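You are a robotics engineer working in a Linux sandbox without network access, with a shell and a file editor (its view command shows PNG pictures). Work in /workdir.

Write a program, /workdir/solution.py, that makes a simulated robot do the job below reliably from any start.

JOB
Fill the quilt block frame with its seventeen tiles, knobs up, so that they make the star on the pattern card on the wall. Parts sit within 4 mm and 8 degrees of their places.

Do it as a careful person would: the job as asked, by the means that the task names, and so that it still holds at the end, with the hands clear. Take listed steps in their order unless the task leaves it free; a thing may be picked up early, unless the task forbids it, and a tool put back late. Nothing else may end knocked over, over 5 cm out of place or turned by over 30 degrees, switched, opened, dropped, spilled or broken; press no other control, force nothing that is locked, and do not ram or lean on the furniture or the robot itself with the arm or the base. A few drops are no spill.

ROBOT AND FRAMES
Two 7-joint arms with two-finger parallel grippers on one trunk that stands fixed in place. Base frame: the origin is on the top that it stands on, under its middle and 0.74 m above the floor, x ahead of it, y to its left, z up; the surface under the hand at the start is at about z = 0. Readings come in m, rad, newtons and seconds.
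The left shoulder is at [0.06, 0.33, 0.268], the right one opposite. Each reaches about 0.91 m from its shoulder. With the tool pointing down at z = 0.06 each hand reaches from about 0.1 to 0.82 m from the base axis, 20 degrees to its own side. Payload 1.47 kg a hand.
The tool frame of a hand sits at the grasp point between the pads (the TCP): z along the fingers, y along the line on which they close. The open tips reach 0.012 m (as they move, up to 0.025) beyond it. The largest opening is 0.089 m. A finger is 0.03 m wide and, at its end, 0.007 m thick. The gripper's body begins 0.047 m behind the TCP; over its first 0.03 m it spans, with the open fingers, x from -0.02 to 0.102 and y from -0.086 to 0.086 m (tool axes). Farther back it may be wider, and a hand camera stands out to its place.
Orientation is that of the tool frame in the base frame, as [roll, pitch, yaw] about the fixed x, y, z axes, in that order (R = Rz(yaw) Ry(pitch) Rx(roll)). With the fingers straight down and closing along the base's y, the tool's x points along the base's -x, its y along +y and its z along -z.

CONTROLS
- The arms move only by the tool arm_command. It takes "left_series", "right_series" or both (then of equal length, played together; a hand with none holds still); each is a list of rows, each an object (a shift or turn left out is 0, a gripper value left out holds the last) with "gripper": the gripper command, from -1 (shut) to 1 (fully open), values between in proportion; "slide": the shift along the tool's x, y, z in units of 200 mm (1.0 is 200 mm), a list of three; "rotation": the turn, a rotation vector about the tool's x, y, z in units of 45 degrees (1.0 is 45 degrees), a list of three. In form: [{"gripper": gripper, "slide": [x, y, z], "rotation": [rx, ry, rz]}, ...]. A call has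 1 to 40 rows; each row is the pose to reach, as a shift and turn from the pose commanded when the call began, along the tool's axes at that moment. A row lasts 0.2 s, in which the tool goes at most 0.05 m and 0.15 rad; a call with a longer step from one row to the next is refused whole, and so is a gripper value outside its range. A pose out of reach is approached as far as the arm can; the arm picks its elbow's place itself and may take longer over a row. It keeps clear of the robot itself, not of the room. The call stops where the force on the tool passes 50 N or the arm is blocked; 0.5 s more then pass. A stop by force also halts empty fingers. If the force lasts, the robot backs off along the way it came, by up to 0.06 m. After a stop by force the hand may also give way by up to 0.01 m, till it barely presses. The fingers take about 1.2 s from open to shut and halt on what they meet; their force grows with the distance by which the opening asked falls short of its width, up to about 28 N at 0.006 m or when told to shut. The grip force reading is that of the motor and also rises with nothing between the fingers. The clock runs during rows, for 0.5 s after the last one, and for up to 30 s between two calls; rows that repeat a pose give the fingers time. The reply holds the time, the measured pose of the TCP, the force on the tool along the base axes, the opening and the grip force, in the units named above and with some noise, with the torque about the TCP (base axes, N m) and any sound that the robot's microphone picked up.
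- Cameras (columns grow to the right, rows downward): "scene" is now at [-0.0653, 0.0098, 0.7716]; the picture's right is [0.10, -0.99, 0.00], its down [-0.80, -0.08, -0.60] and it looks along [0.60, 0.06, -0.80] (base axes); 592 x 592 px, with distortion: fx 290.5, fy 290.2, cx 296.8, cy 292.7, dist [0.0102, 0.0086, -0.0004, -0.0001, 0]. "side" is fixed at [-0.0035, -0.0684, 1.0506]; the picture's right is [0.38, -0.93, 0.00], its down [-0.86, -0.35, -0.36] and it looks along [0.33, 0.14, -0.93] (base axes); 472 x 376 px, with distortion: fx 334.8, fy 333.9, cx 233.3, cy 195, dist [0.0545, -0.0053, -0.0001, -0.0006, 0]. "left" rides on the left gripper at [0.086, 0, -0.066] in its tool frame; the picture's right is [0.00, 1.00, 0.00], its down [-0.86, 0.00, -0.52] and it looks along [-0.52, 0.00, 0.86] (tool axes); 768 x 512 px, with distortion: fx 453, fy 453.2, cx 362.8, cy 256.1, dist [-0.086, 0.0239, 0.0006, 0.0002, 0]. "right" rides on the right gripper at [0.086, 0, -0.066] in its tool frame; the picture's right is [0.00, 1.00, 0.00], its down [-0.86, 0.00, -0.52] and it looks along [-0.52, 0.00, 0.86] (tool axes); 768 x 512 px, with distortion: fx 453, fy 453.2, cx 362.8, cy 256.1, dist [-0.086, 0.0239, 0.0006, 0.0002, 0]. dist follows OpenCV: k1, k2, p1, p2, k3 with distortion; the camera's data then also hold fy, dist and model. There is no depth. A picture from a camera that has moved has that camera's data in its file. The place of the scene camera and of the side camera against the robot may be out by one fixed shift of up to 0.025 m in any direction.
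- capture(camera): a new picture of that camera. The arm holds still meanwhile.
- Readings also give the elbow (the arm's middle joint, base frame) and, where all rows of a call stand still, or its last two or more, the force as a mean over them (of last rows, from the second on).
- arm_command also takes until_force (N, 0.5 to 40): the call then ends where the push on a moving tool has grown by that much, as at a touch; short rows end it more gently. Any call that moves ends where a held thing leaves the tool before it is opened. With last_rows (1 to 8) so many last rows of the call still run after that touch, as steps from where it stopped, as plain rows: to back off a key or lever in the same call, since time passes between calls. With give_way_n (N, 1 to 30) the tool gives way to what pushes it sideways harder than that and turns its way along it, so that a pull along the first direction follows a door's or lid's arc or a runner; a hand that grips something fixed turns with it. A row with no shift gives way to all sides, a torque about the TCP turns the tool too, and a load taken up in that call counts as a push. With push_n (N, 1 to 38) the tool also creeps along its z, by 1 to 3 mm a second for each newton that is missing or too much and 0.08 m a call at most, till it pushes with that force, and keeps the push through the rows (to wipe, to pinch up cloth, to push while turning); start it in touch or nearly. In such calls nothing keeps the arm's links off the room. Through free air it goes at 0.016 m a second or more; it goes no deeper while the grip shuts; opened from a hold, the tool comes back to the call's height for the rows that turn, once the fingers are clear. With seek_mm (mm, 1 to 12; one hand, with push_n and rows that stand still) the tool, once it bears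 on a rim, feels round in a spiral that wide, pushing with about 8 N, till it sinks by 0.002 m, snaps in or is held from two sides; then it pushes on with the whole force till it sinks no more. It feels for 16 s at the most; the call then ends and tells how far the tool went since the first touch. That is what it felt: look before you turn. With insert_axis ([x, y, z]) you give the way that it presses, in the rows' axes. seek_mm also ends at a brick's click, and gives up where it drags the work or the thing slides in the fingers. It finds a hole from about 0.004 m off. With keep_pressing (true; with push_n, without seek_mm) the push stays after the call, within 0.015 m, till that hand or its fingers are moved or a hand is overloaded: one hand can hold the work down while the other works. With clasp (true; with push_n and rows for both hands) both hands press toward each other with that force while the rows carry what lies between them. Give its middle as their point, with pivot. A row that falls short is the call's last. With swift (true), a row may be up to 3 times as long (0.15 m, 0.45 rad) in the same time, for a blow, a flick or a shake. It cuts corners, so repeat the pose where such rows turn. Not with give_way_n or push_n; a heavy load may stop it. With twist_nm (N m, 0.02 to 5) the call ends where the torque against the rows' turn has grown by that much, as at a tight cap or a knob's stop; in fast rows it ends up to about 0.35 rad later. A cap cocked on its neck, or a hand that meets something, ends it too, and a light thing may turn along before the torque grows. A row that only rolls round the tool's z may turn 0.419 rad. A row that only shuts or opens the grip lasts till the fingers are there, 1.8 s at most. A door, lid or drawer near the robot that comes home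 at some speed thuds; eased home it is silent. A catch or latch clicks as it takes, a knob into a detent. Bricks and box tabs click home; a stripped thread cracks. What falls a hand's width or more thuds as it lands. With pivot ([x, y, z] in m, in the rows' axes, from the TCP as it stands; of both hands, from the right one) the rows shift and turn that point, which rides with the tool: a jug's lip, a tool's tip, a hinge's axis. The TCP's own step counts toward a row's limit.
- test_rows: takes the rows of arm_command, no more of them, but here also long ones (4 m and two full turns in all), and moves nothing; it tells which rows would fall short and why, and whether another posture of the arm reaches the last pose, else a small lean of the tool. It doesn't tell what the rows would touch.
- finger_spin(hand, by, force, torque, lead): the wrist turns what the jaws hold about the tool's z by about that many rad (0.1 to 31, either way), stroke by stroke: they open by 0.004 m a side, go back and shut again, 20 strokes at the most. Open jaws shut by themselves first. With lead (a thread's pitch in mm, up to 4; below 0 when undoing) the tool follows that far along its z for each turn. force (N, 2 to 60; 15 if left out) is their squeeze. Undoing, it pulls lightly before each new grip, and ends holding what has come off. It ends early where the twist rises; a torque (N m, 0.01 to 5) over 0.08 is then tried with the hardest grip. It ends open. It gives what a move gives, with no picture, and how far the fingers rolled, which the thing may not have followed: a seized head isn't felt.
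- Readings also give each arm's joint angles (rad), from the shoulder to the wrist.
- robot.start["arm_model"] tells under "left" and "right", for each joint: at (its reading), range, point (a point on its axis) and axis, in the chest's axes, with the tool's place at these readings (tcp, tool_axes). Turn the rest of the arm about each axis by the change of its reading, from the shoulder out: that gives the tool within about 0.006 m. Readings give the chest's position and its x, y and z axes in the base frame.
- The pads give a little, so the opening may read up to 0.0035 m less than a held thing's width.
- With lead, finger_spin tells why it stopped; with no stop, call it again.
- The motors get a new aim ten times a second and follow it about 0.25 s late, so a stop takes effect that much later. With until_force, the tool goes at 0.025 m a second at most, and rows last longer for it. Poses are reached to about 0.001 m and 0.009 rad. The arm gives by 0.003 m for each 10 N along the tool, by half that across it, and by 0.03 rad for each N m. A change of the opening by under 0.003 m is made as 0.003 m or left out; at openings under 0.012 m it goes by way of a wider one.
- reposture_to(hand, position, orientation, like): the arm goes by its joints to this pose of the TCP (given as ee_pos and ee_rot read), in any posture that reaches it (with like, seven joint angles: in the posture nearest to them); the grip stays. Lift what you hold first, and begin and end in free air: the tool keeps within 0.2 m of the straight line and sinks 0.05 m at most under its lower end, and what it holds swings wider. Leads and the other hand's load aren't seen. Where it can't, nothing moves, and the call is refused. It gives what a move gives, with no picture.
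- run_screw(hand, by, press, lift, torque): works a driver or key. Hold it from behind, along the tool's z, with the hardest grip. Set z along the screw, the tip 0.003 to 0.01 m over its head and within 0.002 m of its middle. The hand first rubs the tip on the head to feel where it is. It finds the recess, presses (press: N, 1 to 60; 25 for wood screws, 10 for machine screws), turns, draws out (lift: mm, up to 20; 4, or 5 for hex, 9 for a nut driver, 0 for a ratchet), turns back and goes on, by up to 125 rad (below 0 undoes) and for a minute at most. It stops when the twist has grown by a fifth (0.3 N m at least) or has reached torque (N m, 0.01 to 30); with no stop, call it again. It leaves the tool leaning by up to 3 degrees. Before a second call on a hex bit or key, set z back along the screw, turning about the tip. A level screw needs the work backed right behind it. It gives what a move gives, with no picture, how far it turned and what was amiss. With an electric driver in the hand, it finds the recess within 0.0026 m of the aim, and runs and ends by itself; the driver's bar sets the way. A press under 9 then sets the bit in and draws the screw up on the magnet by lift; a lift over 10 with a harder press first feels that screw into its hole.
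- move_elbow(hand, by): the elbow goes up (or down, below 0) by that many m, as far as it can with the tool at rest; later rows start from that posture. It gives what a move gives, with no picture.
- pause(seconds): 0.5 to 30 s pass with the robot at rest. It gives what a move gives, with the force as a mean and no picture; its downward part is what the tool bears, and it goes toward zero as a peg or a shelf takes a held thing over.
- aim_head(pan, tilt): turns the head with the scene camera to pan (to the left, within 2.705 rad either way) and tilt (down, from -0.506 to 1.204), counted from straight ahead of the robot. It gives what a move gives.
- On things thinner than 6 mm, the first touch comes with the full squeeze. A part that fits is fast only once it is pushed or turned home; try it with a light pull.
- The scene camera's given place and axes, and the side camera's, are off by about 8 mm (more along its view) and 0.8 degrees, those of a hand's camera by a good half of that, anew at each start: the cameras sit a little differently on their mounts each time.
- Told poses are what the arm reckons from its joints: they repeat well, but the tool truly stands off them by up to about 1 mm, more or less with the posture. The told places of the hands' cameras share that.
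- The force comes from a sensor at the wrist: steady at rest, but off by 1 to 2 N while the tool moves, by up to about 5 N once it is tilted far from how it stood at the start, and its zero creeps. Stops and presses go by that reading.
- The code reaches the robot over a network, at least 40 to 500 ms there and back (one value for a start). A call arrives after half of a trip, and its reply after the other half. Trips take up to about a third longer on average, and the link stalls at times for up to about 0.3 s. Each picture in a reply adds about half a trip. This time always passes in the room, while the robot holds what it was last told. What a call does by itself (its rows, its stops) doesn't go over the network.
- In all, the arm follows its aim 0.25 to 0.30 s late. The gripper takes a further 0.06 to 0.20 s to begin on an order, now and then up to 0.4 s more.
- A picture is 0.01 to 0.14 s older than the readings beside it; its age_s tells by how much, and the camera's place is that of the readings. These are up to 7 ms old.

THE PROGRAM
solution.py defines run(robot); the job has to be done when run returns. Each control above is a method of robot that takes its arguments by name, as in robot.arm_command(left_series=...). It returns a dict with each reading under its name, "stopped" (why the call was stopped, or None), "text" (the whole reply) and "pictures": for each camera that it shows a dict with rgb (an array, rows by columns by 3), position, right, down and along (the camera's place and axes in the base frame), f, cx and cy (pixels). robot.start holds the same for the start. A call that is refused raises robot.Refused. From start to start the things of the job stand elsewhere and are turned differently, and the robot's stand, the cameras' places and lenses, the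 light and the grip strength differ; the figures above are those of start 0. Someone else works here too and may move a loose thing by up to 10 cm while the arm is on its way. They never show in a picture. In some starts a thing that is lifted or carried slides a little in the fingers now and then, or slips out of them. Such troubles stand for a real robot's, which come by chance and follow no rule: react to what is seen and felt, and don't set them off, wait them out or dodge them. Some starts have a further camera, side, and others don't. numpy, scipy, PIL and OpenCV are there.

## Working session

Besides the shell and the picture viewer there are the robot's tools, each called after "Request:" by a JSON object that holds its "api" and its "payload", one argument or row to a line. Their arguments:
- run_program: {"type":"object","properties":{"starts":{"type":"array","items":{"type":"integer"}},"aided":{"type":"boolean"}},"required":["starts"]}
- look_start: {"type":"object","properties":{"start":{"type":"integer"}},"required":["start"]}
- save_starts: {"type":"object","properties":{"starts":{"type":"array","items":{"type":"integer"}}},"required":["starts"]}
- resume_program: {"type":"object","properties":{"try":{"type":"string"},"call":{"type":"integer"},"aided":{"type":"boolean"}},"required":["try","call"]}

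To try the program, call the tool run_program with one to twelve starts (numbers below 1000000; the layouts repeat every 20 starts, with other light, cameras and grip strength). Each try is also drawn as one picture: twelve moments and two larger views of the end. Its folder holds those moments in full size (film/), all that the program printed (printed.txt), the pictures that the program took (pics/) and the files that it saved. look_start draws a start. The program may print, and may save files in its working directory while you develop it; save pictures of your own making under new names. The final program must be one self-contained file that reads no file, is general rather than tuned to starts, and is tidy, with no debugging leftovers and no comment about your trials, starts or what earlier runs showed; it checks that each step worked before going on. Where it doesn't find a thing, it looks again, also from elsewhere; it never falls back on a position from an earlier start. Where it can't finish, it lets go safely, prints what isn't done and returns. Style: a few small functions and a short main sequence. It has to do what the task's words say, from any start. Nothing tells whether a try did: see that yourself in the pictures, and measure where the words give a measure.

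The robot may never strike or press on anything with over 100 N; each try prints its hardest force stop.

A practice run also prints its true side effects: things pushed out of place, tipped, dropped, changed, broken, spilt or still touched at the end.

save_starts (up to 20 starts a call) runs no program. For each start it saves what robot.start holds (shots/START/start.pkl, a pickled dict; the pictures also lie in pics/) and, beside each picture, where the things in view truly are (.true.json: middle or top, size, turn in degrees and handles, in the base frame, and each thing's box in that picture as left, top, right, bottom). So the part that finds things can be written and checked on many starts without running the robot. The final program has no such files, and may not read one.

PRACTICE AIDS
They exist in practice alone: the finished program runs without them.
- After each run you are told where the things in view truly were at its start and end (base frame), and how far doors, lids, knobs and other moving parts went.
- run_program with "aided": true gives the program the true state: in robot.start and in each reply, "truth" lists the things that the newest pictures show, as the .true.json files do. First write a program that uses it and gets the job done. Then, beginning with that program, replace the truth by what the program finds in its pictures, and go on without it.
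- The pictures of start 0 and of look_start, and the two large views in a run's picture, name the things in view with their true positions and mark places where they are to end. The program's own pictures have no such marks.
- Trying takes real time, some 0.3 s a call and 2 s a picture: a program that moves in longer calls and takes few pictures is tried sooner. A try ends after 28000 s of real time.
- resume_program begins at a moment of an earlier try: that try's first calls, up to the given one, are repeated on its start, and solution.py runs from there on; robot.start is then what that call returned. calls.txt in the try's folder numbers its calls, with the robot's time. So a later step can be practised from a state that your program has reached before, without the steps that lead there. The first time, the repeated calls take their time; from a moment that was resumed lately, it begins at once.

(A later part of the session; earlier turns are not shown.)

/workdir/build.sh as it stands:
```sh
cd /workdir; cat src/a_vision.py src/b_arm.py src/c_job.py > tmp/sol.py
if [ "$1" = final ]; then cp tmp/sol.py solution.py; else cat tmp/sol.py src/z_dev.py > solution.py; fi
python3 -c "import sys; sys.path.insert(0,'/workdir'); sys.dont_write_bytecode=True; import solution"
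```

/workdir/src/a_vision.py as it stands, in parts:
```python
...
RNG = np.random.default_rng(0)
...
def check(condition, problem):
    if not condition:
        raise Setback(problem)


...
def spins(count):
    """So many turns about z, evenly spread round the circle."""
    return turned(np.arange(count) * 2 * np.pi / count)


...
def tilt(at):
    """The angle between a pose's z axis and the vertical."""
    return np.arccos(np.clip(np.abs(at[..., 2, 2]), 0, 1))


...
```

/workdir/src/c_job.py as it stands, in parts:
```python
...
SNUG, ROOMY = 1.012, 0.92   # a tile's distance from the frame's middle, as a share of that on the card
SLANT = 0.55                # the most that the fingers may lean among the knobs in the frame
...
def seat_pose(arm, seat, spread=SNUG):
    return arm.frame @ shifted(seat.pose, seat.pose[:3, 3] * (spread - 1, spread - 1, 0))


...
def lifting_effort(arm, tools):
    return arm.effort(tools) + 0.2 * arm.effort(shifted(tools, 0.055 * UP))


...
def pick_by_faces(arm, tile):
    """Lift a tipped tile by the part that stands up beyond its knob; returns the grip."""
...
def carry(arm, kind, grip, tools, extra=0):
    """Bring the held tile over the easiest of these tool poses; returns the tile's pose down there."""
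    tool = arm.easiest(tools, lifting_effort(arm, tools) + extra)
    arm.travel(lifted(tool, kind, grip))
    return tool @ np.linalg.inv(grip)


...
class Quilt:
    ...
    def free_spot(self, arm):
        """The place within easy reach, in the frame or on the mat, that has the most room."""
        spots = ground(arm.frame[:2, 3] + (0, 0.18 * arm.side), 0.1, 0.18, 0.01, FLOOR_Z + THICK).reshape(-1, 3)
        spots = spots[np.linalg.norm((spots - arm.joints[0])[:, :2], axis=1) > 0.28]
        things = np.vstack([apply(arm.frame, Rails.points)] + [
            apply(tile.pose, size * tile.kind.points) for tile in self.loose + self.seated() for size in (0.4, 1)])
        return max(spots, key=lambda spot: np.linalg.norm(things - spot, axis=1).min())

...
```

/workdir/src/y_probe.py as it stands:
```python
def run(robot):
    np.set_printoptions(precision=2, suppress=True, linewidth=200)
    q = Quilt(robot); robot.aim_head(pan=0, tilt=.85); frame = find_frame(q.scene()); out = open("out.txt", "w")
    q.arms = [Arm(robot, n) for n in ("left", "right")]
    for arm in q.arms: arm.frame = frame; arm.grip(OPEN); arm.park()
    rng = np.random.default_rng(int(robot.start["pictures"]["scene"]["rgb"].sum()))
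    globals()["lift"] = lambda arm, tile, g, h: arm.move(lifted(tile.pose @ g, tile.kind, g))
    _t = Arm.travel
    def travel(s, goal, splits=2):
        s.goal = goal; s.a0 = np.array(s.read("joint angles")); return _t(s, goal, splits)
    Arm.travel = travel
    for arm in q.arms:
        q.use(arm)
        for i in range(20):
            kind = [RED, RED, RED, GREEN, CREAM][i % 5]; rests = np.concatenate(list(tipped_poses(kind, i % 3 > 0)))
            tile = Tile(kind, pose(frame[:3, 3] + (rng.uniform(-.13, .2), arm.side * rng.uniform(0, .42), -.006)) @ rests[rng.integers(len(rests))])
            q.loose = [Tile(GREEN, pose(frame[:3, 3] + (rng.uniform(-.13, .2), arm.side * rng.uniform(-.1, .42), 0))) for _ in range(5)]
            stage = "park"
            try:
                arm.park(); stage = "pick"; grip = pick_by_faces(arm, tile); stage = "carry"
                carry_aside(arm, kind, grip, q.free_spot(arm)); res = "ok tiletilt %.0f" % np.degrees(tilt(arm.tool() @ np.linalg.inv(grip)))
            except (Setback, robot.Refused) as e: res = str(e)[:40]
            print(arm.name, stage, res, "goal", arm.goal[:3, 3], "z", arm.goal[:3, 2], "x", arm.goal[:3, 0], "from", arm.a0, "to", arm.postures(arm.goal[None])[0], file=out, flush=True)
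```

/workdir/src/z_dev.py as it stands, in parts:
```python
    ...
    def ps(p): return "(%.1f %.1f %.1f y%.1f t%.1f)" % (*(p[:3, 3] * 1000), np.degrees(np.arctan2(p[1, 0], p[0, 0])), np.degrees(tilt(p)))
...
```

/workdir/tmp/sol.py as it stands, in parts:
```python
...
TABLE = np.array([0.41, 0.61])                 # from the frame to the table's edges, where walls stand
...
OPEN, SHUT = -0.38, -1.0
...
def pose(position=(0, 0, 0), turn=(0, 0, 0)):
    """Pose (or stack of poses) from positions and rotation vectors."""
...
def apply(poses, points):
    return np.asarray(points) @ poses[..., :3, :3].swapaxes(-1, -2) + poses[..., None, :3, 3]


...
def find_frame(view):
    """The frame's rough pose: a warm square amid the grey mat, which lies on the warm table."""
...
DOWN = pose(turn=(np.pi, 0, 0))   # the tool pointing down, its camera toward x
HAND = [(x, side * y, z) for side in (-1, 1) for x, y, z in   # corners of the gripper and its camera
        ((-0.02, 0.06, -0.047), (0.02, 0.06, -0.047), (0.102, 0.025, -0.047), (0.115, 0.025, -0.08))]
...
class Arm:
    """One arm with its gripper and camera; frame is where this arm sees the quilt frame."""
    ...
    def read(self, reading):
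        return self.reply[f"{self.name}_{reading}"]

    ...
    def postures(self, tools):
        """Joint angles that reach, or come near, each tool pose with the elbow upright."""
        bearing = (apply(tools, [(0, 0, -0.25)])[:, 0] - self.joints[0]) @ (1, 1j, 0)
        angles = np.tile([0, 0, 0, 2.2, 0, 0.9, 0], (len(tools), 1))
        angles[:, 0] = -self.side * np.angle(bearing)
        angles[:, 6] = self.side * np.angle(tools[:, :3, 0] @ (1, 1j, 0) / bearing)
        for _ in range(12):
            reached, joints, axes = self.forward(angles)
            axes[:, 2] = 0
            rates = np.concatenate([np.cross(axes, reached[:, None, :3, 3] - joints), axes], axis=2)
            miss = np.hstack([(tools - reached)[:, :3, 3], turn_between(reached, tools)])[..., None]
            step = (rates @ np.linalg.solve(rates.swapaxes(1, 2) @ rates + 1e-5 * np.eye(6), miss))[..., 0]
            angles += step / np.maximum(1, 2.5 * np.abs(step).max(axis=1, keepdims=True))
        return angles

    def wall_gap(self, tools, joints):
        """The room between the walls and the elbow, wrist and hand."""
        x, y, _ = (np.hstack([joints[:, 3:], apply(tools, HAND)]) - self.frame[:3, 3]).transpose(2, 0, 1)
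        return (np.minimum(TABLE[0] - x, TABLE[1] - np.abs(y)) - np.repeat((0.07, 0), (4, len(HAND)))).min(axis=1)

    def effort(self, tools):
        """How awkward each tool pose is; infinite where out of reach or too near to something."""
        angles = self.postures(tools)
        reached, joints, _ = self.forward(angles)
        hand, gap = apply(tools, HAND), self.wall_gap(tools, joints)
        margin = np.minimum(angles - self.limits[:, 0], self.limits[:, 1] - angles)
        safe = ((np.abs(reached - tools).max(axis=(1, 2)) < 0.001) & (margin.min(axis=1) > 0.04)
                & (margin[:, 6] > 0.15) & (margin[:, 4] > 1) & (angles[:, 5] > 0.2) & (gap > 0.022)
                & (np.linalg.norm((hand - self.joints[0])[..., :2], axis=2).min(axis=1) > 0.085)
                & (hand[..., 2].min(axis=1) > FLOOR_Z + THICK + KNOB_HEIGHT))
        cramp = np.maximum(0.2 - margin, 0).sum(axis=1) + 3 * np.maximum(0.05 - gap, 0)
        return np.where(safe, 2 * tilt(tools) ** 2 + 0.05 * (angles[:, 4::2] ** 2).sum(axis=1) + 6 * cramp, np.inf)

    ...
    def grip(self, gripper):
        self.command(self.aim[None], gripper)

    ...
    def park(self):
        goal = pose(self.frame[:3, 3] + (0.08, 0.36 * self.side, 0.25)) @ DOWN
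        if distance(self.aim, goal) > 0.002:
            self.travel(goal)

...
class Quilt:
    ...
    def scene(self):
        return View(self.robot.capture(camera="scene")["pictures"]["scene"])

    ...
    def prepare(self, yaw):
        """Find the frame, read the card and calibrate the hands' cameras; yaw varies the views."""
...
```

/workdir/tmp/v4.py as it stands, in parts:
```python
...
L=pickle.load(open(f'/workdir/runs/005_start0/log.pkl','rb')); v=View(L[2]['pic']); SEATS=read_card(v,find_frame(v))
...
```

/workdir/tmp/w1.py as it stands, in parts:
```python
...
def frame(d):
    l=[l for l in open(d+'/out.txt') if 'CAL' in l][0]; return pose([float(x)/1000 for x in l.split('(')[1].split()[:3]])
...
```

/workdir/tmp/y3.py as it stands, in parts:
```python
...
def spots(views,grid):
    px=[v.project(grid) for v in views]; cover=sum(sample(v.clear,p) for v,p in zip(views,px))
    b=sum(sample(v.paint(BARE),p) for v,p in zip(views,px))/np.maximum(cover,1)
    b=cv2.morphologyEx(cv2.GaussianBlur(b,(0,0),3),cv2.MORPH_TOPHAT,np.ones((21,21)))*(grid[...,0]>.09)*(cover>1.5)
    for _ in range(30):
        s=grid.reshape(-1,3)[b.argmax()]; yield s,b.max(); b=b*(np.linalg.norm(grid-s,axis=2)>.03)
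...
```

Request:
{"api": "run_program", "payload": {
  "starts": [2,3],
  "aided": true
}}

```text
start 2: the program ran to its end; ended at 383 s after 200 calls; force stops 0; side effects: none; picture: runs/017_start2/film.png
truly, at the start (base frame, m): large square tile middle [0.519, 0.262, 0.023], turned -175.0 degrees; small square tile middle [0.525, 0.033, 0.022], turned -90.0 degrees; large triangle tile middle [0.346, 0.265, 0.023], turned -45.0 degrees; blue triangle tile middle [0.474, 0.405, 0.023], turned -4.0 degrees; red triangle tile middle [0.554, 0.372, 0.013], turned -55.0 degrees; small square tile middle [0.385, -0.22, 0.023], turned -90.0 degrees; large triangle tile middle [0.209, 0.26, 0.023], turned 59.0 degrees; blue triangle tile middle [0.473, -0.223, 0.023], turned -90.0 degrees; red triangle tile middle [0.397, -0.132, 0.023], turned 90.0 degrees; small square tile middle [0.488, -0.322, 0.023], turned -143.0 degrees; large triangle tile middle [0.309, 0.4, 0.023], turned 135.0 degrees; blue triangle tile middle [0.311, -0.221, 0.023], turned -140.0 degrees; red triangle tile middle [0.381, -0.401, 0.023], turned 143.0 degrees; small square tile middle [0.216, -0.275, 0.023], turned -92.0 degrees; large triangle tile middle [0.187, 0.42, 0.023], turned 153.0 degrees; blue triangle tile middle [0.208, -0.17, 0.023], turned 99.0 degrees
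truly, at the end (base frame, m): large square tile middle [0.519, 0.262, 0.023], turned -175.0 degrees; small square tile middle [0.525, 0.033, 0.022], turned -90.0 degrees; large triangle tile middle [0.346, 0.265, 0.023], turned -45.0 degrees; blue triangle tile middle [0.474, 0.405, 0.023], turned -4.0 degrees; red triangle tile middle [0.554, 0.372, 0.013], turned -55.0 degrees; small square tile middle [0.385, -0.22, 0.023], turned -90.0 degrees; large triangle tile middle [0.209, 0.26, 0.023], turned 59.0 degrees; blue triangle tile middle [0.473, -0.223, 0.023], turned -90.0 degrees; red triangle tile middle [0.397, -0.132, 0.023], turned 90.0 degrees; small square tile middle [0.488, -0.322, 0.023], turned -143.0 degrees; large triangle tile middle [0.309, 0.4, 0.023], turned 135.0 degrees; blue triangle tile middle [0.311, -0.221, 0.023], turned -140.0 degrees; red triangle tile middle [0.381, -0.401, 0.023], turned 143.0 degrees; small square tile middle [0.216, -0.275, 0.023], turned -92.0 degrees; large triangle tile middle [0.187, 0.42, 0.023], turned 153.0 degrees; blue triangle tile middle [0.208, -0.17, 0.023], turned 99.0 degrees

start 3: the program ran to its end; ended at 337 s after 175 calls; force stops 0; side effects: none; picture: runs/017_start3/film.png
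truly, at the start (base frame, m): large square tile middle [0.435, 0.21, 0.023], turned -90.0 degrees; small square tile middle [0.501, -0.051, 0.023], turned 66.0 degrees; large triangle tile middle [0.346, 0.215, 0.023], turned -45.0 degrees; blue triangle tile middle [0.549, 0.344, 0.013], turned -44.0 degrees; red triangle tile middle [0.446, 0.404, 0.023], turned 162.0 degrees; small square tile middle [0.219, -0.266, 0.023], turned 174.0 degrees; large triangle tile middle [0.225, 0.19, 0.023], turned 147.0 degrees; blue triangle tile middle [0.435, -0.247, 0.023], turned -178.0 degrees; red triangle tile middle [0.34, -0.177, 0.023], turned 119.0 degrees; small square tile middle [0.215, -0.365, 0.023], turned 125.0 degrees; large triangle tile middle [0.351, 0.399, 0.023], turned 70.0 degrees; blue triangle tile middle [0.464, -0.438, 0.023], turned -48.0 degrees; red triangle tile middle [0.297, -0.283, 0.023], turned 180.0 degrees; small square tile middle [0.489, -0.348, 0.023], turned 178.0 degrees; large triangle tile middle [0.194, 0.372, 0.023], turned 91.0 degrees; blue triangle tile middle [0.231, -0.171, 0.023], turned 46.0 degrees
truly, at the end (base frame, m): large square tile middle [0.435, 0.21, 0.023], turned -90.0 degrees; small square tile middle [0.501, -0.051, 0.023], turned 66.0 degrees; large triangle tile middle [0.346, 0.215, 0.023], turned -45.0 degrees; blue triangle tile middle [0.549, 0.344, 0.013], turned -44.0 degrees; red triangle tile middle [0.446, 0.404, 0.023], turned 162.0 degrees; small square tile middle [0.219, -0.266, 0.023], turned 174.0 degrees; large triangle tile middle [0.225, 0.19, 0.023], turned 147.0 degrees; blue triangle tile middle [0.435, -0.247, 0.023], turned -178.0 degrees; red triangle tile middle [0.34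, -0.177, 0.023], turned 119.0 degrees; small square tile middle [0.215, -0.365, 0.023], turned 125.0 degrees; large triangle tile middle [0.351, 0.399, 0.023], turned 70.0 degrees; blue triangle tile middle [0.464, -0.438, 0.023], turned -48.0 degrees; red triangle tile middle [0.297, -0.283, 0.023], turned 180.0 degrees; small square tile middle [0.489, -0.348, 0.023], turned 178.0 degrees; large triangle tile middle [0.194, 0.372, 0.023], turned 91.0 degrees; blue triangle tile middle [0.231, -0.171, 0.023], turned 46.0 degrees
```

```bash
cd /workdir/runs; cat 017_start*/out.txt | grep -v " ok " | cut -c1-260; cat 017_start*/out.txt | grep " ok " | awk '{printf "%s ",$5}'
```

```text
left pick the left arm fell short: stopped (left h goal [0.54 0.29 0.12] z [-0.7  -0.05 -0.71] x [ 0.03 -1.    0.04] from [-0.23 -0.3  -0.01  2.21 -0.    1.23 -0.23] to [ 0.04  0.84  0.    1.16  0.08  1.91 -1.51]
left pick the left arm can't reach there safely goal [0.43 0.37 0.28] z [ 0. -0. -1.] x [1. 0. 0.] from [-0.36  0.44 -0.    1.86  0.36  1.5  -1.16] to [-0.1  -0.37  0.    2.27  0.    1.24 -0.1 ]
left pick the left arm can't reach there safely goal [0.43 0.37 0.28] z [ 0. -0. -1.] x [1. 0. 0.] from [ 0.49  0.45  0.04  1.86  0.5   1.41 -0.98] to [-0.1  -0.37  0.    2.27  0.    1.24 -0.1 ]
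right pick it found no way there; nothing moved goal [ 0.28 -0.15  0.13] z [ 0.13  0.59 -0.8 ] x [-0.27  0.8   0.54] from [-0.06 -0.37 -0.    2.27  0.    1.24 -0.06] to [ 0.43 -0.77  0.    3.12  0.98  0.62 -2.16]
right pick the right arm fell short: stopped (right goal [ 0.59 -0.27  0.13] z [-0.5   0.02 -0.87] x [ 0.4   0.89 -0.21] from [-0.05 -0.37 -0.01  2.28 -0.    1.24 -0.05] to [ 0.08  0.76  0.    1.2   0.06  1.7  -1.03]
48 48 48 48 48 36 48 48 48 48 48 48 48 48 48 65 48 48 48 48 66 48 48 48 48 48 66 48 48 48 48 48 48 48 48 48 48 48 48 48 48 66 48 48 48 48 48 48 48 48 48 48 48 48 48 48 48 48 66 48 48 48 48 48 48 48 48 48 48 48 48 48 48 48 48 
```

```bash
cd /workdir/runs; ls 017_start2; grep -n "stopped" 017_start*/calls.txt | cut -c1-600; grep -n "fell short" 017_start*/out.txt | cut -c1-60; sed -n 1,12p 017_start2/calls.txt | cut -c1-300; grep -h "post" 0*/out.txt | grep -i "stopped" | grep -v "held thing" | cut -c1-330
```

```text
calls.txt
film
film.png
out.txt
pics
printed.txt
solution.py
017_start2/out.txt:9:left pick the left arm fell short: stop
017_start3/out.txt:38:right pick the right arm fell short: s
1 1.3 s aim_head
2 1.4 s capture
3 3.2 s arm_command
4 6.7 s reposture_to
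5 8.3 s arm_command
6 12.0 s reposture_to
7 14.3 s reposture_to
8 16.1 s arm_command
9 17.9 s reposture_to
10 19.7 s reposture_to
11 22.1 s reposture_to
12 24.3 s reposture_to
```

```bash
cd /workdir; sed -e 's/for i in range(20)/for i in range(9 if arm.side > 0 else 0)/' -e 's/res = str(e)\[:40\]/res = str(e) + arm.reply["text"] + str(arm.frame[:3, 3]) + str(arm.forward(np.array([arm.read("joint angles")]))[1])/' src/y_probe.py | cat tmp/sol.py - > solution.py
```

```text
(no output)
```

Request:
{"api": "run_program", "payload": {
  "starts": [2],
  "aided": true
}}

```text
start 2: the program ran to its end; ended at 93 s after 48 calls; force stops 0; side effects: none; picture: runs/018_start2/film.png
truly, at the start (base frame, m): large square tile middle [0.519, 0.262, 0.023], turned -175.0 degrees; small square tile middle [0.525, 0.033, 0.022], turned -90.0 degrees; large triangle tile middle [0.346, 0.265, 0.023], turned -45.0 degrees; blue triangle tile middle [0.474, 0.405, 0.023], turned -4.0 degrees; red triangle tile middle [0.554, 0.372, 0.013], turned -55.0 degrees; small square tile middle [0.385, -0.22, 0.023], turned -90.0 degrees; large triangle tile middle [0.209, 0.26, 0.023], turned 59.0 degrees; blue triangle tile middle [0.473, -0.223, 0.023], turned -90.0 degrees; red triangle tile middle [0.397, -0.132, 0.023], turned 90.0 degrees; small square tile middle [0.488, -0.322, 0.023], turned -143.0 degrees; large triangle tile middle [0.309, 0.4, 0.023], turned 135.0 degrees; blue triangle tile middle [0.311, -0.221, 0.023], turned -140.0 degrees; red triangle tile middle [0.381, -0.401, 0.023], turned 143.0 degrees; small square tile middle [0.216, -0.275, 0.023], turned -92.0 degrees; large triangle tile middle [0.187, 0.42, 0.023],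 turned 153.0 degrees; blue triangle tile middle [0.208, -0.17, 0.023], turned 99.0 degrees
truly, at the end (base frame, m): large square tile middle [0.519, 0.262, 0.023], turned -175.0 degrees; small square tile middle [0.525, 0.033, 0.022], turned -90.0 degrees; large triangle tile middle [0.346, 0.265, 0.023], turned -45.0 degrees; blue triangle tile middle [0.474, 0.405, 0.023], turned -4.0 degrees; red triangle tile middle [0.554, 0.372, 0.013], turned -55.0 degrees; small square tile middle [0.385, -0.22, 0.023], turned -90.0 degrees; large triangle tile middle [0.209, 0.26, 0.023], turned 59.0 degrees; blue triangle tile middle [0.473, -0.223, 0.023], turned -90.0 degrees; red triangle tile middle [0.397, -0.132, 0.023], turned 90.0 degrees; small square tile middle [0.488, -0.322, 0.023], turned -143.0 degrees; large triangle tile middle [0.309, 0.4, 0.023], turned 135.0 degrees; blue triangle tile middle [0.311, -0.221, 0.023], turned -140.0 degrees; red triangle tile middle [0.381, -0.401, 0.023], turned 143.0 degrees; small square tile middle [0.216, -0.275, 0.023], turned -92.0 degrees; large triangle tile middle [0.187, 0.42, 0.023], turned 153.0 degrees; blue triangle tile middle [0.208, -0.17, 0.023], turned 99.0 degrees
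```

```bash
cd /workdir/runs; tail -n +9 018_start2/out.txt | cut -c1-1200
```

```text
left pick the left arm fell short: stopped (left hand): the arm was blocked (hand on something outside); the commanded pose is now the measured oneclock: 90.5
left_ee_pos: [0.5251, 0.2925, 0.1323]
left_ee_rot: [2.386, -0.012, -1.506]
left_wrist_force: [-1.1, 2.7, 1.3]
left_ft_torque: [-0.32, -0.25, 0.33]
left_grip_width: 0.0281
left_finger_force: 0.1
left_joint angles: [0.023, 0.747, 0.019, 1.286, 0.072, 1.859, -1.477]
left_elbow: [0.298, 0.3232, 0.4469]
right_ee_pos: [0.4394, -0.3004, 0.2752]
right_ee_rot: [3.141, 0.003, 0.002]
right_wrist_force: [0.4, 0.2, 0.0]
right_ft_torque: [-0.04, 0.07, 0.0]
right_grip_width: 0.0274
right_finger_force: 0.1
right_joint angles: [0.086, -0.325, -0.005, 2.234, -0.002, 1.236, 0.079]
right_elbow: [0.0161, -0.334, 0.562]
the left wrist leant on something, up to 35 N
chest position: [0.0001, -0.0001, 0.2681]
chest axes: [[1.0, 0.0, 0.0], [0.0, 1.0, 0.0], [0.0, 0.0, 1.0]]
head pan, tilt: [0.0, 0.85]
hardest press of base, trunk or arm so far: 35 N
stops so far: 1
stopped (left hand): the arm was blocked (hand on something outside); the commanded pose is now the measured one[0.36 0.06 0.03][[[0.06 0.33 0.27]
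  [0.06 0.33 0.27]
  [0.26 0.33 0.48]
  [0.3  0.32 0.45]
  [0.64 0.31 0.36]
  [0.64 0.31 0.36]
  [0.63 0.3  0.24]]] goal [0.54 0.29 0.12] z [-0.7  -0.05 -0.71] x [ 0.03 -1.    0.04] from [-0.23 -0.3  -0.01  2.21 -0.    1.23 -0.23] to [ 0.04  0.84  0.    1.16  0.08  1.91 -1.51]
```

```bash
cd /workdir && python3 - <<'EOF'
p='src/b_arm.py'; s=open(p).read()
s=s.replace('''HAND = [''','''WRIST = [(0, 0, -0.25)]           # the back of the wrist, in the tool's frame
HAND = [''')
s=s.replace("apply(tools, [(0, 0, -0.25)])","apply(tools, WRIST)")
a=s.index("        x, y, _ = (np.hstack([joints[:, 3:]"); b=s.index("    def effort")
s=s[:a]+'''        parts = np.hstack([joints[:, 3:], apply(tools, WRIST + HAND)]) - self.frame[:3, 3]
        gaps = np.minimum(TABLE[0] - parts[..., 0], TABLE[1] - np.abs(parts[..., 1]))
        return (gaps - np.repeat((0.07, 0), (5, len(HAND)))).min(axis=1)

'''+s[b:]
open(p,'w').write(s)
p='src/y_probe.py'; s=open(p).read()
s=s.replace('''robot.aim_head(pan=0, tilt=.85); frame = find_frame(q.scene()); out''','q.prepare(0); frame = q.arms[0].frame; out')
s=s.replace('''    q.arms = [Arm(robot, n) for n in ("left", "right")]
    for arm in q.arms: arm.frame = frame; arm.grip(OPEN); arm.park()
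''','')
s=s.replace("range(20)","range(30)").replace("(rng.uniform(-.13, .2), arm.side * rng.uniform(0, .42), -.006)","(rng.choice([rng.uniform(-.16, .27), .24]), arm.side * rng.choice([rng.uniform(0, .47), rng.uniform(0, .47), .45]), -.006)")
s=s.replace("res = str(e)[:40]","res = str(e)[:140]").replace('''print(arm.name, stage, res,''','''print(arm.name, stage, res, [l for l in arm.reply["text"].splitlines() if "leant" in l or "hardest" in l], "tile", tile.pose[:3, 3] - frame[:3, 3], tile.pose[:3, 2],''')
open(p,'w').write(s)
EOF
sh build.sh; cat tmp/sol.py src/y_probe.py > solution.py; cat tmp/v4.py
```

```text
# kinematic dry run of the whole job with the surveyed tiles of earlier tries
from ds import *
import sol,re
L=pickle.load(open(f'/workdir/runs/005_start0/log.pkl','rb')); v=View(L[2]['pic']); SEATS=read_card(v,find_frame(v))
class Fake:
    Refused=KeyError
    def __init__(s,st):
        s.start=pickle.load(open(f'/workdir/shots/{st%20}/start.pkl','rb')); s.r={k:v for k,v in s.start.items() if k!='pictures'}; s.r['stopped']=None; s.gap=[]; s.dip=[]; s.n=0; s.base=[]
    def put(s,a,Q):
        T,J,_=a.forward(Q); n=a.name
        if s.n>2: s.gap.append(a.wall_gap(T,J).min())
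        s.base.append(np.linalg.norm((apply(T,HAND)-a.joints[0])[...,:2],axis=2).min())
        s.r=dict(s.r); s.r[n+'_joint angles']=Q[-1]; s.r[n+'_ee_pos']=T[-1,:3,3]; s.r[n+'_ee_rot']=Rotation.from_matrix(T[-1,:3,:3]).as_euler('xyz'); return T
    def reposture_to(s,hand,position,like,orientation):
        a=s.A[hand]; s.n+=1; T=s.put(a,np.linspace(s.r[hand+'_joint angles'],like,30))
        P=np.vstack([HAND,[(0,0,.025)]]+([apply(np.linalg.inv(s.held[1]),s.held[0].corners-THICK*UP)] if s.held else []))
        s.dip.append(apply(T,P)[...,2].min()); return s.r
    def arm_command(s,until_force=None,**k):
        (n,rows),=k.items(); a=s.A[n[:-7]]
        P=a.aim@pose(np.array([r['slide'] for r in rows])*.2,np.array([r['rotation'] for r in rows])*np.pi/4); s.put(a,a.postures(P))
        if 'gripper' in rows[0]: s.r[a.name+'_grip_width']=.013 if rows[0]['gripper']<-.9 else .028; s.held=s.held if rows[0]['gripper']<-.9 else None
        return s.r
sol.find_again=lambda arm,t:t; sol.is_seated=lambda *a:True; Arm.look=lambda s:None
_p=sol.pick
def dry(st,fr,tiles):
    r=Fake(st); r.held=None; Q=Quilt(r); Q.arms=[Arm(r,h) for h in('left','right')]; r.A={a.name:a for a in Q.arms}; Q.seats=SEATS; Q.loose=tiles; o=[]
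    _c=choose_grip
    def cg(a,t,s):
        c,h=_c(a,t,s)
        if tilt(c)>.4: o.append('%s r%.2f p%.0f ro%.0f j7 %.1f'%(t.kind.name[0],np.linalg.norm((t.pose[:3,3]-a.joints[0])[:2]),np.degrees(tilt(h)),np.degrees(np.linalg.norm(turn_between(c,h))),a.postures((t.pose@c)[None])[0,6]))
        return c,h
    sol.choose_grip=cg
    def pk(a,t,s): g=_p(a,t,s); r.held=(t.kind,g); return g
    sol.pick=pk
    for a in Q.arms: a.frame=fr; a.grip(OPEN); a.park()
    for yaw in 2.4*np.arange(4):
        for rows,h in (((0.18,-0.08),0.25),((0.25,0.08,-0.1),0.14)): list(Q.arms[0].scan(rows,h,yaw)); Q.arms[0].park()
    g0=min(r.gap); r.gap=[]; n0=r.n
    while Q.to_do():
        try: t,s=Q.next_move(); Q.fill(t,s)
        except Setback as e:
            if 'no loose' in str(e): continue
            o.append(str(e)[-22:])
            for a in Q.arms:
                if a.holds_knob():
                    p=a.aim@np.linalg.inv(r.held[1]); Q.loose.append(Tile(t.kind,pose((*p[:2,3],.0185)))); o.append('aside t%.0f'%np.degrees(tilt(p))); a.grip(OPEN)
    print(st,'gap %.0f %.0f low %.0f base %.0f posts %d'%(g0*1000,min(r.gap)*1000,min(r.dip)*1000,min(r.base)*1000,r.n-n0),' | '.join(o),flush=True)
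if __name__=='__main__':
  for d in sorted(glob.glob('/workdir/runs/'+sys.argv[1])):
    R=Run(d.split('/')[-1]); T=[]
    for f in sorted((f for l in R.L[12:24] for f in l['fits'] if f[3]>.7 and len(f[4])>1),key=lambda f:-f[3]):
        if all(distance(f[2],t.pose)>.015 for t in T): T.append(Tile(KINDS[f[0]],f[2]))
    dry(int(d.split('start')[1]),R.L[12]['frame'],T)
```

Request:
{"api": "run_program", "payload": {
  "starts": [2,14,7],
  "aided": true
}}

```text
start 2: the program ran to its end; ended at 549 s after 311 calls; force stops 0; side effects: none; picture: runs/019_start2/film.png
truly, at the start (base frame, m): large square tile middle [0.519, 0.262, 0.023], turned -175.0 degrees; small square tile middle [0.525, 0.033, 0.022], turned -90.0 degrees; large triangle tile middle [0.346, 0.265, 0.023], turned -45.0 degrees; blue triangle tile middle [0.474, 0.405, 0.023], turned -4.0 degrees; red triangle tile middle [0.554, 0.372, 0.013], turned -55.0 degrees; small square tile middle [0.385, -0.22, 0.023], turned -90.0 degrees; large triangle tile middle [0.209, 0.26, 0.023], turned 59.0 degrees; blue triangle tile middle [0.473, -0.223, 0.023], turned -90.0 degrees; red triangle tile middle [0.397, -0.132, 0.023], turned 90.0 degrees; small square tile middle [0.488, -0.322, 0.023], turned -143.0 degrees; large triangle tile middle [0.309, 0.4, 0.023], turned 135.0 degrees; blue triangle tile middle [0.311, -0.221, 0.023], turned -140.0 degrees; red triangle tile middle [0.381, -0.401, 0.023], turned 143.0 degrees; small square tile middle [0.216, -0.275, 0.023], turned -92.0 degrees; large triangle tile middle [0.187, 0.42, 0.023], turned 153.0 degrees; blue triangle tile middle [0.208, -0.17, 0.023], turned 99.0 degrees
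truly, at the end (base frame, m): large square tile middle [0.519, 0.262, 0.023], turned -175.0 degrees; small square tile middle [0.525, 0.033, 0.022], turned -90.0 degrees; large triangle tile middle [0.346, 0.265, 0.023], turned -45.0 degrees; blue triangle tile middle [0.474, 0.405, 0.023], turned -4.0 degrees; red triangle tile middle [0.554, 0.372, 0.013], turned -55.0 degrees; small square tile middle [0.385, -0.22, 0.023], turned -90.0 degrees; large triangle tile middle [0.209, 0.26, 0.023], turned 59.0 degrees; blue triangle tile middle [0.473, -0.223, 0.023], turned -90.0 degrees; red triangle tile middle [0.397, -0.132, 0.023], turned 90.0 degrees; small square tile middle [0.488, -0.322, 0.023], turned -143.0 degrees; large triangle tile middle [0.309, 0.4, 0.023], turned 135.0 degrees; blue triangle tile middle [0.311, -0.221, 0.023], turned -140.0 degrees; red triangle tile middle [0.381, -0.401, 0.023], turned 143.0 degrees; small square tile middle [0.216, -0.275, 0.023], turned -92.0 degrees; large triangle tile middle [0.187, 0.42, 0.023], turned 153.0 degrees; blue triangle tile middle [0.208, -0.17, 0.023], turned 99.0 degrees

start 14: the program ran to its end; ended at 594 s after 299 calls; force stops 0; side effects: none; picture: runs/019_start14/film.png
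truly, at the start (base frame, m): large square tile middle [0.385, 0.11, 0.023], turned -90.0 degrees; small square tile middle [0.425, -0.29, 0.023], turned -90.0 degrees; large triangle tile middle [0.296, 0.115, 0.023], turned -45.0 degrees; blue triangle tile middle [0.453, 0.279, 0.023], turned -41.0 degrees; red triangle tile middle [0.322, 0.361, 0.023], turned 48.0 degrees; small square tile middle [0.243, -0.53, 0.023], turned 88.0 degrees; large triangle tile middle [0.159, 0.113, 0.023], turned -173.0 degrees; blue triangle tile middle [0.423, -0.373, 0.023], turned -90.0 degrees; red triangle tile middle [0.347, -0.282, 0.023], turned 90.0 degrees; small square tile middle [0.164, -0.295, 0.023], turned -91.0 degrees; large triangle tile middle [0.259, 0.25, 0.023], turned 135.0 degrees; blue triangle tile middle [0.158, -0.477, 0.023], turned -118.0 degrees; red triangle tile middle [0.216, -0.37, 0.023], turned 8.0 degrees; small square tile middle [0.265, -0.46, 0.023], turned -90.0 degrees; large triangle tile middle [0.148, 0.216, 0.022], turned -16.0 degrees; blue triangle tile middle [0.438, -0.48, 0.023], turned -167.0 degrees
truly, at the end (base frame, m): large square tile middle [0.385, 0.11, 0.023], turned -90.0 degrees; small square tile middle [0.425, -0.29, 0.023], turned -90.0 degrees; large triangle tile middle [0.296, 0.115, 0.023], turned -45.0 degrees; blue triangle tile middle [0.453, 0.279, 0.023], turned -41.0 degrees; red triangle tile middle [0.322, 0.361, 0.023], turned 48.0 degrees; small square tile middle [0.243, -0.53, 0.023], turned 88.0 degrees; large triangle tile middle [0.159, 0.113, 0.023], turned -173.0 degrees; blue triangle tile middle [0.423, -0.373, 0.023], turned -90.0 degrees; red triangle tile middle [0.347,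 -0.282, 0.023], turned 90.0 degrees; small square tile middle [0.164, -0.295, 0.023], turned -91.0 degrees; large triangle tile middle [0.259, 0.25, 0.023], turned 135.0 degrees; red triangle tile middle [0.216, -0.37, 0.023], turned 8.0 degrees; small square tile middle [0.265, -0.46, 0.023], turned -90.0 degrees; large triangle tile middle [0.148, 0.216, 0.022], turned -16.0 degrees; blue triangle tile middle [0.438, -0.48, 0.023], turned -167.0 degrees; red triangle tile middle [0.346, -0.55, 0.023], turned -161.0 degrees

start 7: the program crashed; ended at 51 s after 33 calls; force stops 0; side effects: none; picture: runs/019_start7/film.png
truly, at the start (base frame, m): large square tile middle [0.435, 0.26, 0.023], turned -90.0 degrees; small square tile middle [0.475, -0.14, 0.023], turned -90.0 degrees; large triangle tile middle [0.346, 0.265, 0.023], turned -45.0 degrees; blue triangle tile middle [0.422, 0.497, 0.023], turned 4.0 degrees; red triangle tile middle [0.311, 0.499, 0.023], turned -73.0 degrees; small square tile middle [0.304, -0.142, 0.023], turned 92.0 degrees; large triangle tile middle [0.167, 0.25, 0.018], turned 173.0 degrees; blue triangle tile middle [0.55, -0.222, 0.013], turned -63.0 degrees; red triangle tile middle [0.397, -0.132, 0.023], turned 90.0 degrees; small square tile middle [0.219, -0.145, 0.023], turned 88.0 degrees; large triangle tile middle [0.526, 0.471, 0.022], turned 53.0 degrees; blue triangle tile middle [0.373, -0.389, 0.023], turned 96.0 degrees; red triangle tile middle [0.288, -0.26, 0.023], turned 152.0 degrees; small square tile middle [0.212, -0.259, 0.023], turned 176.0 degrees; large triangle tile middle [0.321, 0.394, 0.023], turned -54.0 degrees; blue triangle tile middle [0.22, -0.339, 0.023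], turned -78.0 degrees
truly, at the end (base frame, m): large square tile middle [0.435, 0.26, 0.023], turned -90.0 degrees; small square tile middle [0.475, -0.14, 0.023], turned -90.0 degrees; large triangle tile middle [0.346, 0.265, 0.023], turned -45.0 degrees; blue triangle tile middle [0.422, 0.497, 0.023], turned 4.0 degrees; red triangle tile middle [0.311, 0.499, 0.023], turned -73.0 degrees; small square tile middle [0.304, -0.142, 0.023], turned 92.0 degrees; large triangle tile middle [0.167, 0.25, 0.018], turned 173.0 degrees; blue triangle tile middle [0.55, -0.222, 0.013], turned -63.0 degrees; red triangle tile middle [0.397, -0.132, 0.023], turned 90.0 degrees; small square tile middle [0.219, -0.145, 0.023], turned 88.0 degrees; large triangle tile middle [0.526, 0.471, 0.022], turned 53.0 degrees; blue triangle tile middle [0.373, -0.389, 0.023], turned 96.0 degrees; red triangle tile middle [0.288, -0.26, 0.023], turned 152.0 degrees; small square tile middle [0.212, -0.259, 0.023], turned 176.0 degrees; large triangle tile middle [0.321, 0.394, 0.023], turned -54.0 degrees; blue triangle tile middle [0.22, -0.339, 0.023], turned -78.0 degrees
Traceback (most recent call last):
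  File "solution.py", line 949, in run
    print(arm.name, stage, res, [l for l in arm.reply["text"].splitlines() if "leant" in l or "hardest" in l], "tile", tile.pose[:3, 3] - frame[:3, 3], tile.pose[:3, 2], "goal", arm.goal[:3, 3], "z", arm.goal[:3, 2], "x", arm.goal[:3, 0], "from", arm.a0, "to", arm.postures(arm.goal[None])[0], file=out, flush=True)
                                                                                                                                                                                  ^^^^^^^^
AttributeError: 'Arm' object has no attribute 'goal'
```

```bash
cd /workdir/runs; cat 019_start*/out.txt | grep -v " ok " | sed 's/goal.*//' | cut -c1-260; cat 019_start*/out.txt | grep " ok " | awk '{printf "%s ",$5}'; grep -c -E "leant|hardest" 019_start*/out.txt
```

```text
left carry it found no way there; nothing moved [] tile [ 0.07  0.05 -0.  ] [ 0.84 -0.49 -0.24] 
left carry it found no way there; nothing moved [] tile [0.23 0.45 0.01] [ 0.5   0.86 -0.08] 
left pick the left arm can't reach there safely [] tile [ 0.24  0.23 -0.  ] [ 0.23 -0.86 -0.45] 
right pick the right arm can't reach there safely [] tile [ 0.24 -0.45 -0.  ] [ 0.62 -0.62 -0.48] 
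right pick the right arm can't reach there safely [] tile [ 0.1  -0.45  0.  ] [-1.   -0.   -0.08] 
right pick the right arm can't reach there safely [] tile [-0.05 -0.45 -0.  ] [ 0.77 -0.45 -0.45] 
right pick the right arm can't reach there safely [] tile [ 0.24 -0.43 -0.  ] [ 0.45  0.77 -0.45] 
right pick the right arm can't reach there safely [] tile [-0.09 -0.39 -0.  ] [ 0.45  0.77 -0.45] 
right pick the right arm can't reach there safely [] tile [ 0.24 -0.45  0.  ] [-0.26 -0.96 -0.08] 
left pick the left arm can't reach there safely [] tile [0.24 0.45 0.  ] [ 0.62  0.36 -0.7 ] 
left pick the left arm can't reach there safely [] tile [0.24 0.01 0.  ] [ 0.71 -0.19 -0.68] 
left pick the left arm can't reach there safely [] tile [ 0.24  0.45 -0.  ] [ 0.86 -0.23 -0.45] 
right pick the right arm can't reach there safely [] tile [ 0.24 -0.45 -0.  ] [ 0.45 -0.77 -0.45] 
right pick the right arm can't reach there safely [] tile [ 0.24 -0.45 -0.  ] [ 0.86 -0.23 -0.45] 
right pick the right arm can't reach there safely [] tile [ 0.24 -0.45  0.  ] [-0.37 -0.64 -0.68] 
48 66 48 48 48 48 48 66 48 48 66 48 48 48 48 48 48 48 48 48 48 48 48 48 48 48 48 48 66 48 48 48 66 48 66 48 48 65 66 48 66 48 48 48 48 48 48 48 48 48 48 48 48 65 48 48 66 48 48 66 48 48 48 48 48 48 48 48 48 48 48 65 48 48 48 48 65 48 48 66 48 48 65 48 48 66 48 48 48 48 48 66 66 48 48 48 48 66 48 48 48 48 66 48 48 019_start14/out.txt:0
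019_start2/out.txt:0
019_start7/out.txt:0
```

```bash
cd /workdir && python3 - <<'EOF'
p='src/c_job.py'; s=open(p).read()
s=s.replace('''        """The place within easy reach, in the frame or on the mat, that has the most room."""''','''        """A place within easy reach, in the frame or on the mat, with room for a tile."""''')
s=s.replace('''        return max(spots, key=lambda spot: np.linalg.norm(things - spot, axis=1).min())''','''        return max(RNG.permutation(spots), key=lambda spot: np.linalg.norm(things - spot, axis=1).min(initial=0.09))''')
open(p,'w').write(s)
EOF
sh build.sh; cd tmp; sed -i 's/holds_knob/holds_tile/' v4.py; export OMP_NUM_THREADS=1 OPENBLAS_NUM_THREADS=1; (timeout 560 python3 v4.py '012_*' > a.txt 2>&1 &  timeout 560 python3 v4.py '013_*' > b.txt 2>&1; wait); cat a.txt b.txt | cut -c1-260
```

```text
Traceback (most recent call last):
  File "/workdir/tmp/v4.py", line 53, in <module>
    dry(int(d.split('start')[1]),R.L[12]['frame'],T)
    ~~~^^^^^^^^^^^^^^^^^^^^^^^^^^^^^^^^^^^^^^^^^^^^^
  File "/workdir/tmp/v4.py", line 40, in dry
    try: t,s=Q.next_move(); Q.fill(t,s)
                            ~~~~~~^^^^^
  File "/workdir/tmp/sol.py", line 879, in fill
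    place(arm, seat, grip, self.hemmed_in(seat))
    ~~~~~^^^^^^^^^^^^^^^^^^^^^^^^^^^^^^^^^^^^^^^
  File "/workdir/tmp/sol.py", line 746, in place
    grip = measure_grip(arm, kind, first_grip)
  File "/workdir/tmp/sol.py", line 719, in measure_grip
    held = find_again(arm, Tile(kind, arm.tool() @ np.linalg.inv(grip)), SLIDE)
TypeError: <lambda>() takes 2 positional arguments but 3 were given
Traceback (most recent call last):
  File "/workdir/tmp/v4.py", line 53, in <module>
    dry(int(d.split('start')[1]),R.L[12]['frame'],T)
    ~~~^^^^^^^^^^^^^^^^^^^^^^^^^^^^^^^^^^^^^^^^^^^^^
  File "/workdir/tmp/v4.py", line 40, in dry
    try: t,s=Q.next_move(); Q.fill(t,s)
                            ~~~~~~^^^^^
  File "/workdir/tmp/sol.py", line 879, in fill
    place(arm, seat, grip, self.hemmed_in(seat))
    ~~~~~^^^^^^^^^^^^^^^^^^^^^^^^^^^^^^^^^^^^^^^
  File "/workdir/tmp/sol.py", line 746, in place
    grip = measure_grip(arm, kind, first_grip)
  File "/workdir/tmp/sol.py", line 719, in measure_grip
    held = find_again(arm, Tile(kind, arm.tool() @ np.linalg.inv(grip)), SLIDE)
TypeError: <lambda>() takes 2 positional arguments but 3 were given
```

```bash
cd /workdir/tmp; sed -i 's/lambda arm,t:t/lambda arm,t,*a:t/' v4.py; export OMP_NUM_THREADS=1 OPENBLAS_NUM_THREADS=1; ( (timeout 560 python3 v4.py '012_*'; timeout 100 python3 v4.py 014_start13) > a.txt 2>&1 &  timeout 560 python3 v4.py '013_*' > b.txt 2>&1; wait); cat a.txt b.txt | cut -c1-260
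```

```text
41 gap 28 28 low 61 base 92 posts 41 c r0.20 p29 ro0 j7 0.4
51 gap 27 40 low 59 base 92 posts 41 c r0.13 p29 ro9 j7 -0.3
53 gap 44 76 low 61 base 110 posts 37 c r0.14 p29 ro0 j7 -0.1
Traceback (most recent call last):
  File "/workdir/tmp/v4.py", line 53, in <module>
    dry(int(d.split('start')[1]),R.L[12]['frame'],T)
    ~~~^^^^^^^^^^^^^^^^^^^^^^^^^^^^^^^^^^^^^^^^^^^^^
  File "/workdir/tmp/v4.py", line 47, in dry
    print(st,'gap %.0f %.0f low %.0f base %.0f posts %d'%(g0*1000,min(r.gap)*1000,min(r.dip)*1000,min(r.base)*1000,r.n-n0),' | '.join(o),flush=True)
                                                                  ~~~^^^^^^^
ValueError: min() iterable argument is empty
Traceback (most recent call last):
  File "/workdir/tmp/v4.py", line 40, in dry
    try: t,s=Q.next_move(); Q.fill(t,s)
                            ~~~~~~^^^^^
  File "/workdir/tmp/sol.py", line 879, in fill
    place(arm, seat, grip, self.hemmed_in(seat))
    ~~~~~^^^^^^^^^^^^^^^^^^^^^^^^^^^^^^^^^^^^^^^
  File "/workdir/tmp/sol.py", line 741, in place
    check(tilt(first_grip) < SLANT, f"a {kind.name} needs a straighter grip")
    ~~~~~^^^^^^^^^^^^^^^^^^^^^^^^^^^^^^^^^^^^^^^^^^^^^^^^^^^^^^^^^^^^^^^^^^^^
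  File "/workdir/tmp/sol.py", line 35, in check
    raise Setback(problem)
sol.Setback: a red triangle needs a straighter grip

During handling of the above exception, another exception occurred:

Traceback (most recent call last):
  File "/workdir/tmp/v4.py", line 53, in <module>
    dry(int(d.split('start')[1]),R.L[12]['frame'],T)
    ~~~^^^^^^^^^^^^^^^^^^^^^^^^^^^^^^^^^^^^^^^^^^^^^
  File "/workdir/tmp/v4.py", line 46, in dry
    p=a.aim@np.linalg.inv(r.held[1]); Q.loose.append(Tile(t.kind,pose((*p[:2,3],.0185)))); o.append('aside t%.0f'%np.degrees(tilt(p))); a.grip(OPEN)
                          ~~~~~~^^^
TypeError: 'NoneType' object is not subscriptable
60 gap 44 60 low 61 base 109 posts 41 c r0.16 p40 ro0 j7 -0.5 | eeds a straighter grip | aside t11
62 gap 44 33 low 57 base 88 posts 41 
63 gap 44 61 low 58 base 109 posts 41 
64 gap 15 23 low 61 base 90 posts 41 
65 gap 44 48 low 61 base 111 posts 43 c r0.18 p29 ro0 j7 0.4 | n't reach there safely | aside t5
66 gap 44 47 low 58 base 108 posts 43 c r0.16 p29 ro0 j7 0.2 | c r0.16 p23 ro0 j7 0.1 | n't reach there safely | aside t5
67 gap 44 28 low 54 base 87 posts 39 c r0.14 p29 ro0 j7 0.2
68 gap 44 62 low 59 base 110 posts 41 c r0.13 p29 ro9 j7 -0.3
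69 gap 44 75 low 55 base 109 posts 39 c r0.14 p29 ro0 j7 -0.1
70 gap 44 59 low 61 base 88 posts 41 
72 gap 44 51 low 59 base 109 posts 41 
75 gap 44 45 low 53 base 88 posts 39 b r0.16 p29 ro0 j7 0.3
```

```bash
cd /workdir && python3 - <<'EOF'
p='src/c_job.py'; s=open(p).read()
s=s.replace('''    check(tilt(first_grip) < SLANT, f"a {kind.name} needs a straighter grip")
    entries = seat_pose(arm, seat, 1 if hemmed_in else ROOMY) @ spins(kind.symmetry)
    entry = carry(arm, kind, first_grip, entries @ first_grip)
''','''    tools = seat_pose(arm, seat, 1 if hemmed_in else ROOMY) @ spins(kind.symmetry) @ first_grip
    check(tilt(first_grip) < SLANT and np.isfinite(lifting_effort(arm, tools).min()),
          f"a {kind.name} has to be set down and gripped anew")
    entry = carry(arm, kind, first_grip, tools)
''')
open(p,'w').write(s)
p='tmp/v4.py'; s=open(p).read()
s=s.replace("    sol.pick=pk\n","    sol.pick=pk\n    def pf(a,t): g=pick_by_faces(a,t); r.held=(t.kind,g); o.append('faces'+ps(t.pose@g)); return g\n    sol.pick_by_faces=pf\n").replace("R.L[12:24]","(R.L[12:24] if '54' not in d else R.L[12:36])").replace("R.L[12]['frame']","R.L[30]['frame']")
open(p,'w').write(s)
EOF
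sh build.sh; cd tmp; export OMP_NUM_THREADS=1 OPENBLAS_NUM_THREADS=1; ( (timeout 560 python3 v4.py '012_*5[4-7]') > a.txt 2>&1 &  (python3 v4.py 014_start13; timeout 560 python3 v4.py '012_*5[89]') > b.txt 2>&1; wait); cat a.txt b.txt | cut -c1-260
```

```text
54 gap 27 14 low 61 base 90 posts 39 g r0.11 p23 ro9 j7 -0.4 | c r0.14 p29 ro17 j7 0.9
56 gap 44 34 low 57 base 109 posts 43 
57 gap 44 34 low 61 base 88 posts 43 g r0.13 p40 ro0 j7 0.1 |  down and gripped anew | aside t11
13 gap 44 84 low 58 base 109 posts 43 faces(541.4 258.7 47.8 y-83.2 t8.7) |  down and gripped anew | aside t48 | c r0.14 p29 ro0 j7 -0.1
58 gap 44 90 low 61 base 109 posts 41 g r0.15 p29 ro0 j7 0.2
59 gap 44 41 low 58 base 111 posts 41 
```

```bash
cd /workdir && sh build.sh && cp -r src src_020 && tail -5 solution.py
```

```text
        _run(robot)
    except BaseException:
        say(_tb.format_exc()); raise
    finally:
        _pk.dump(LOG, open("log.pkl", "wb")); say("END")
```

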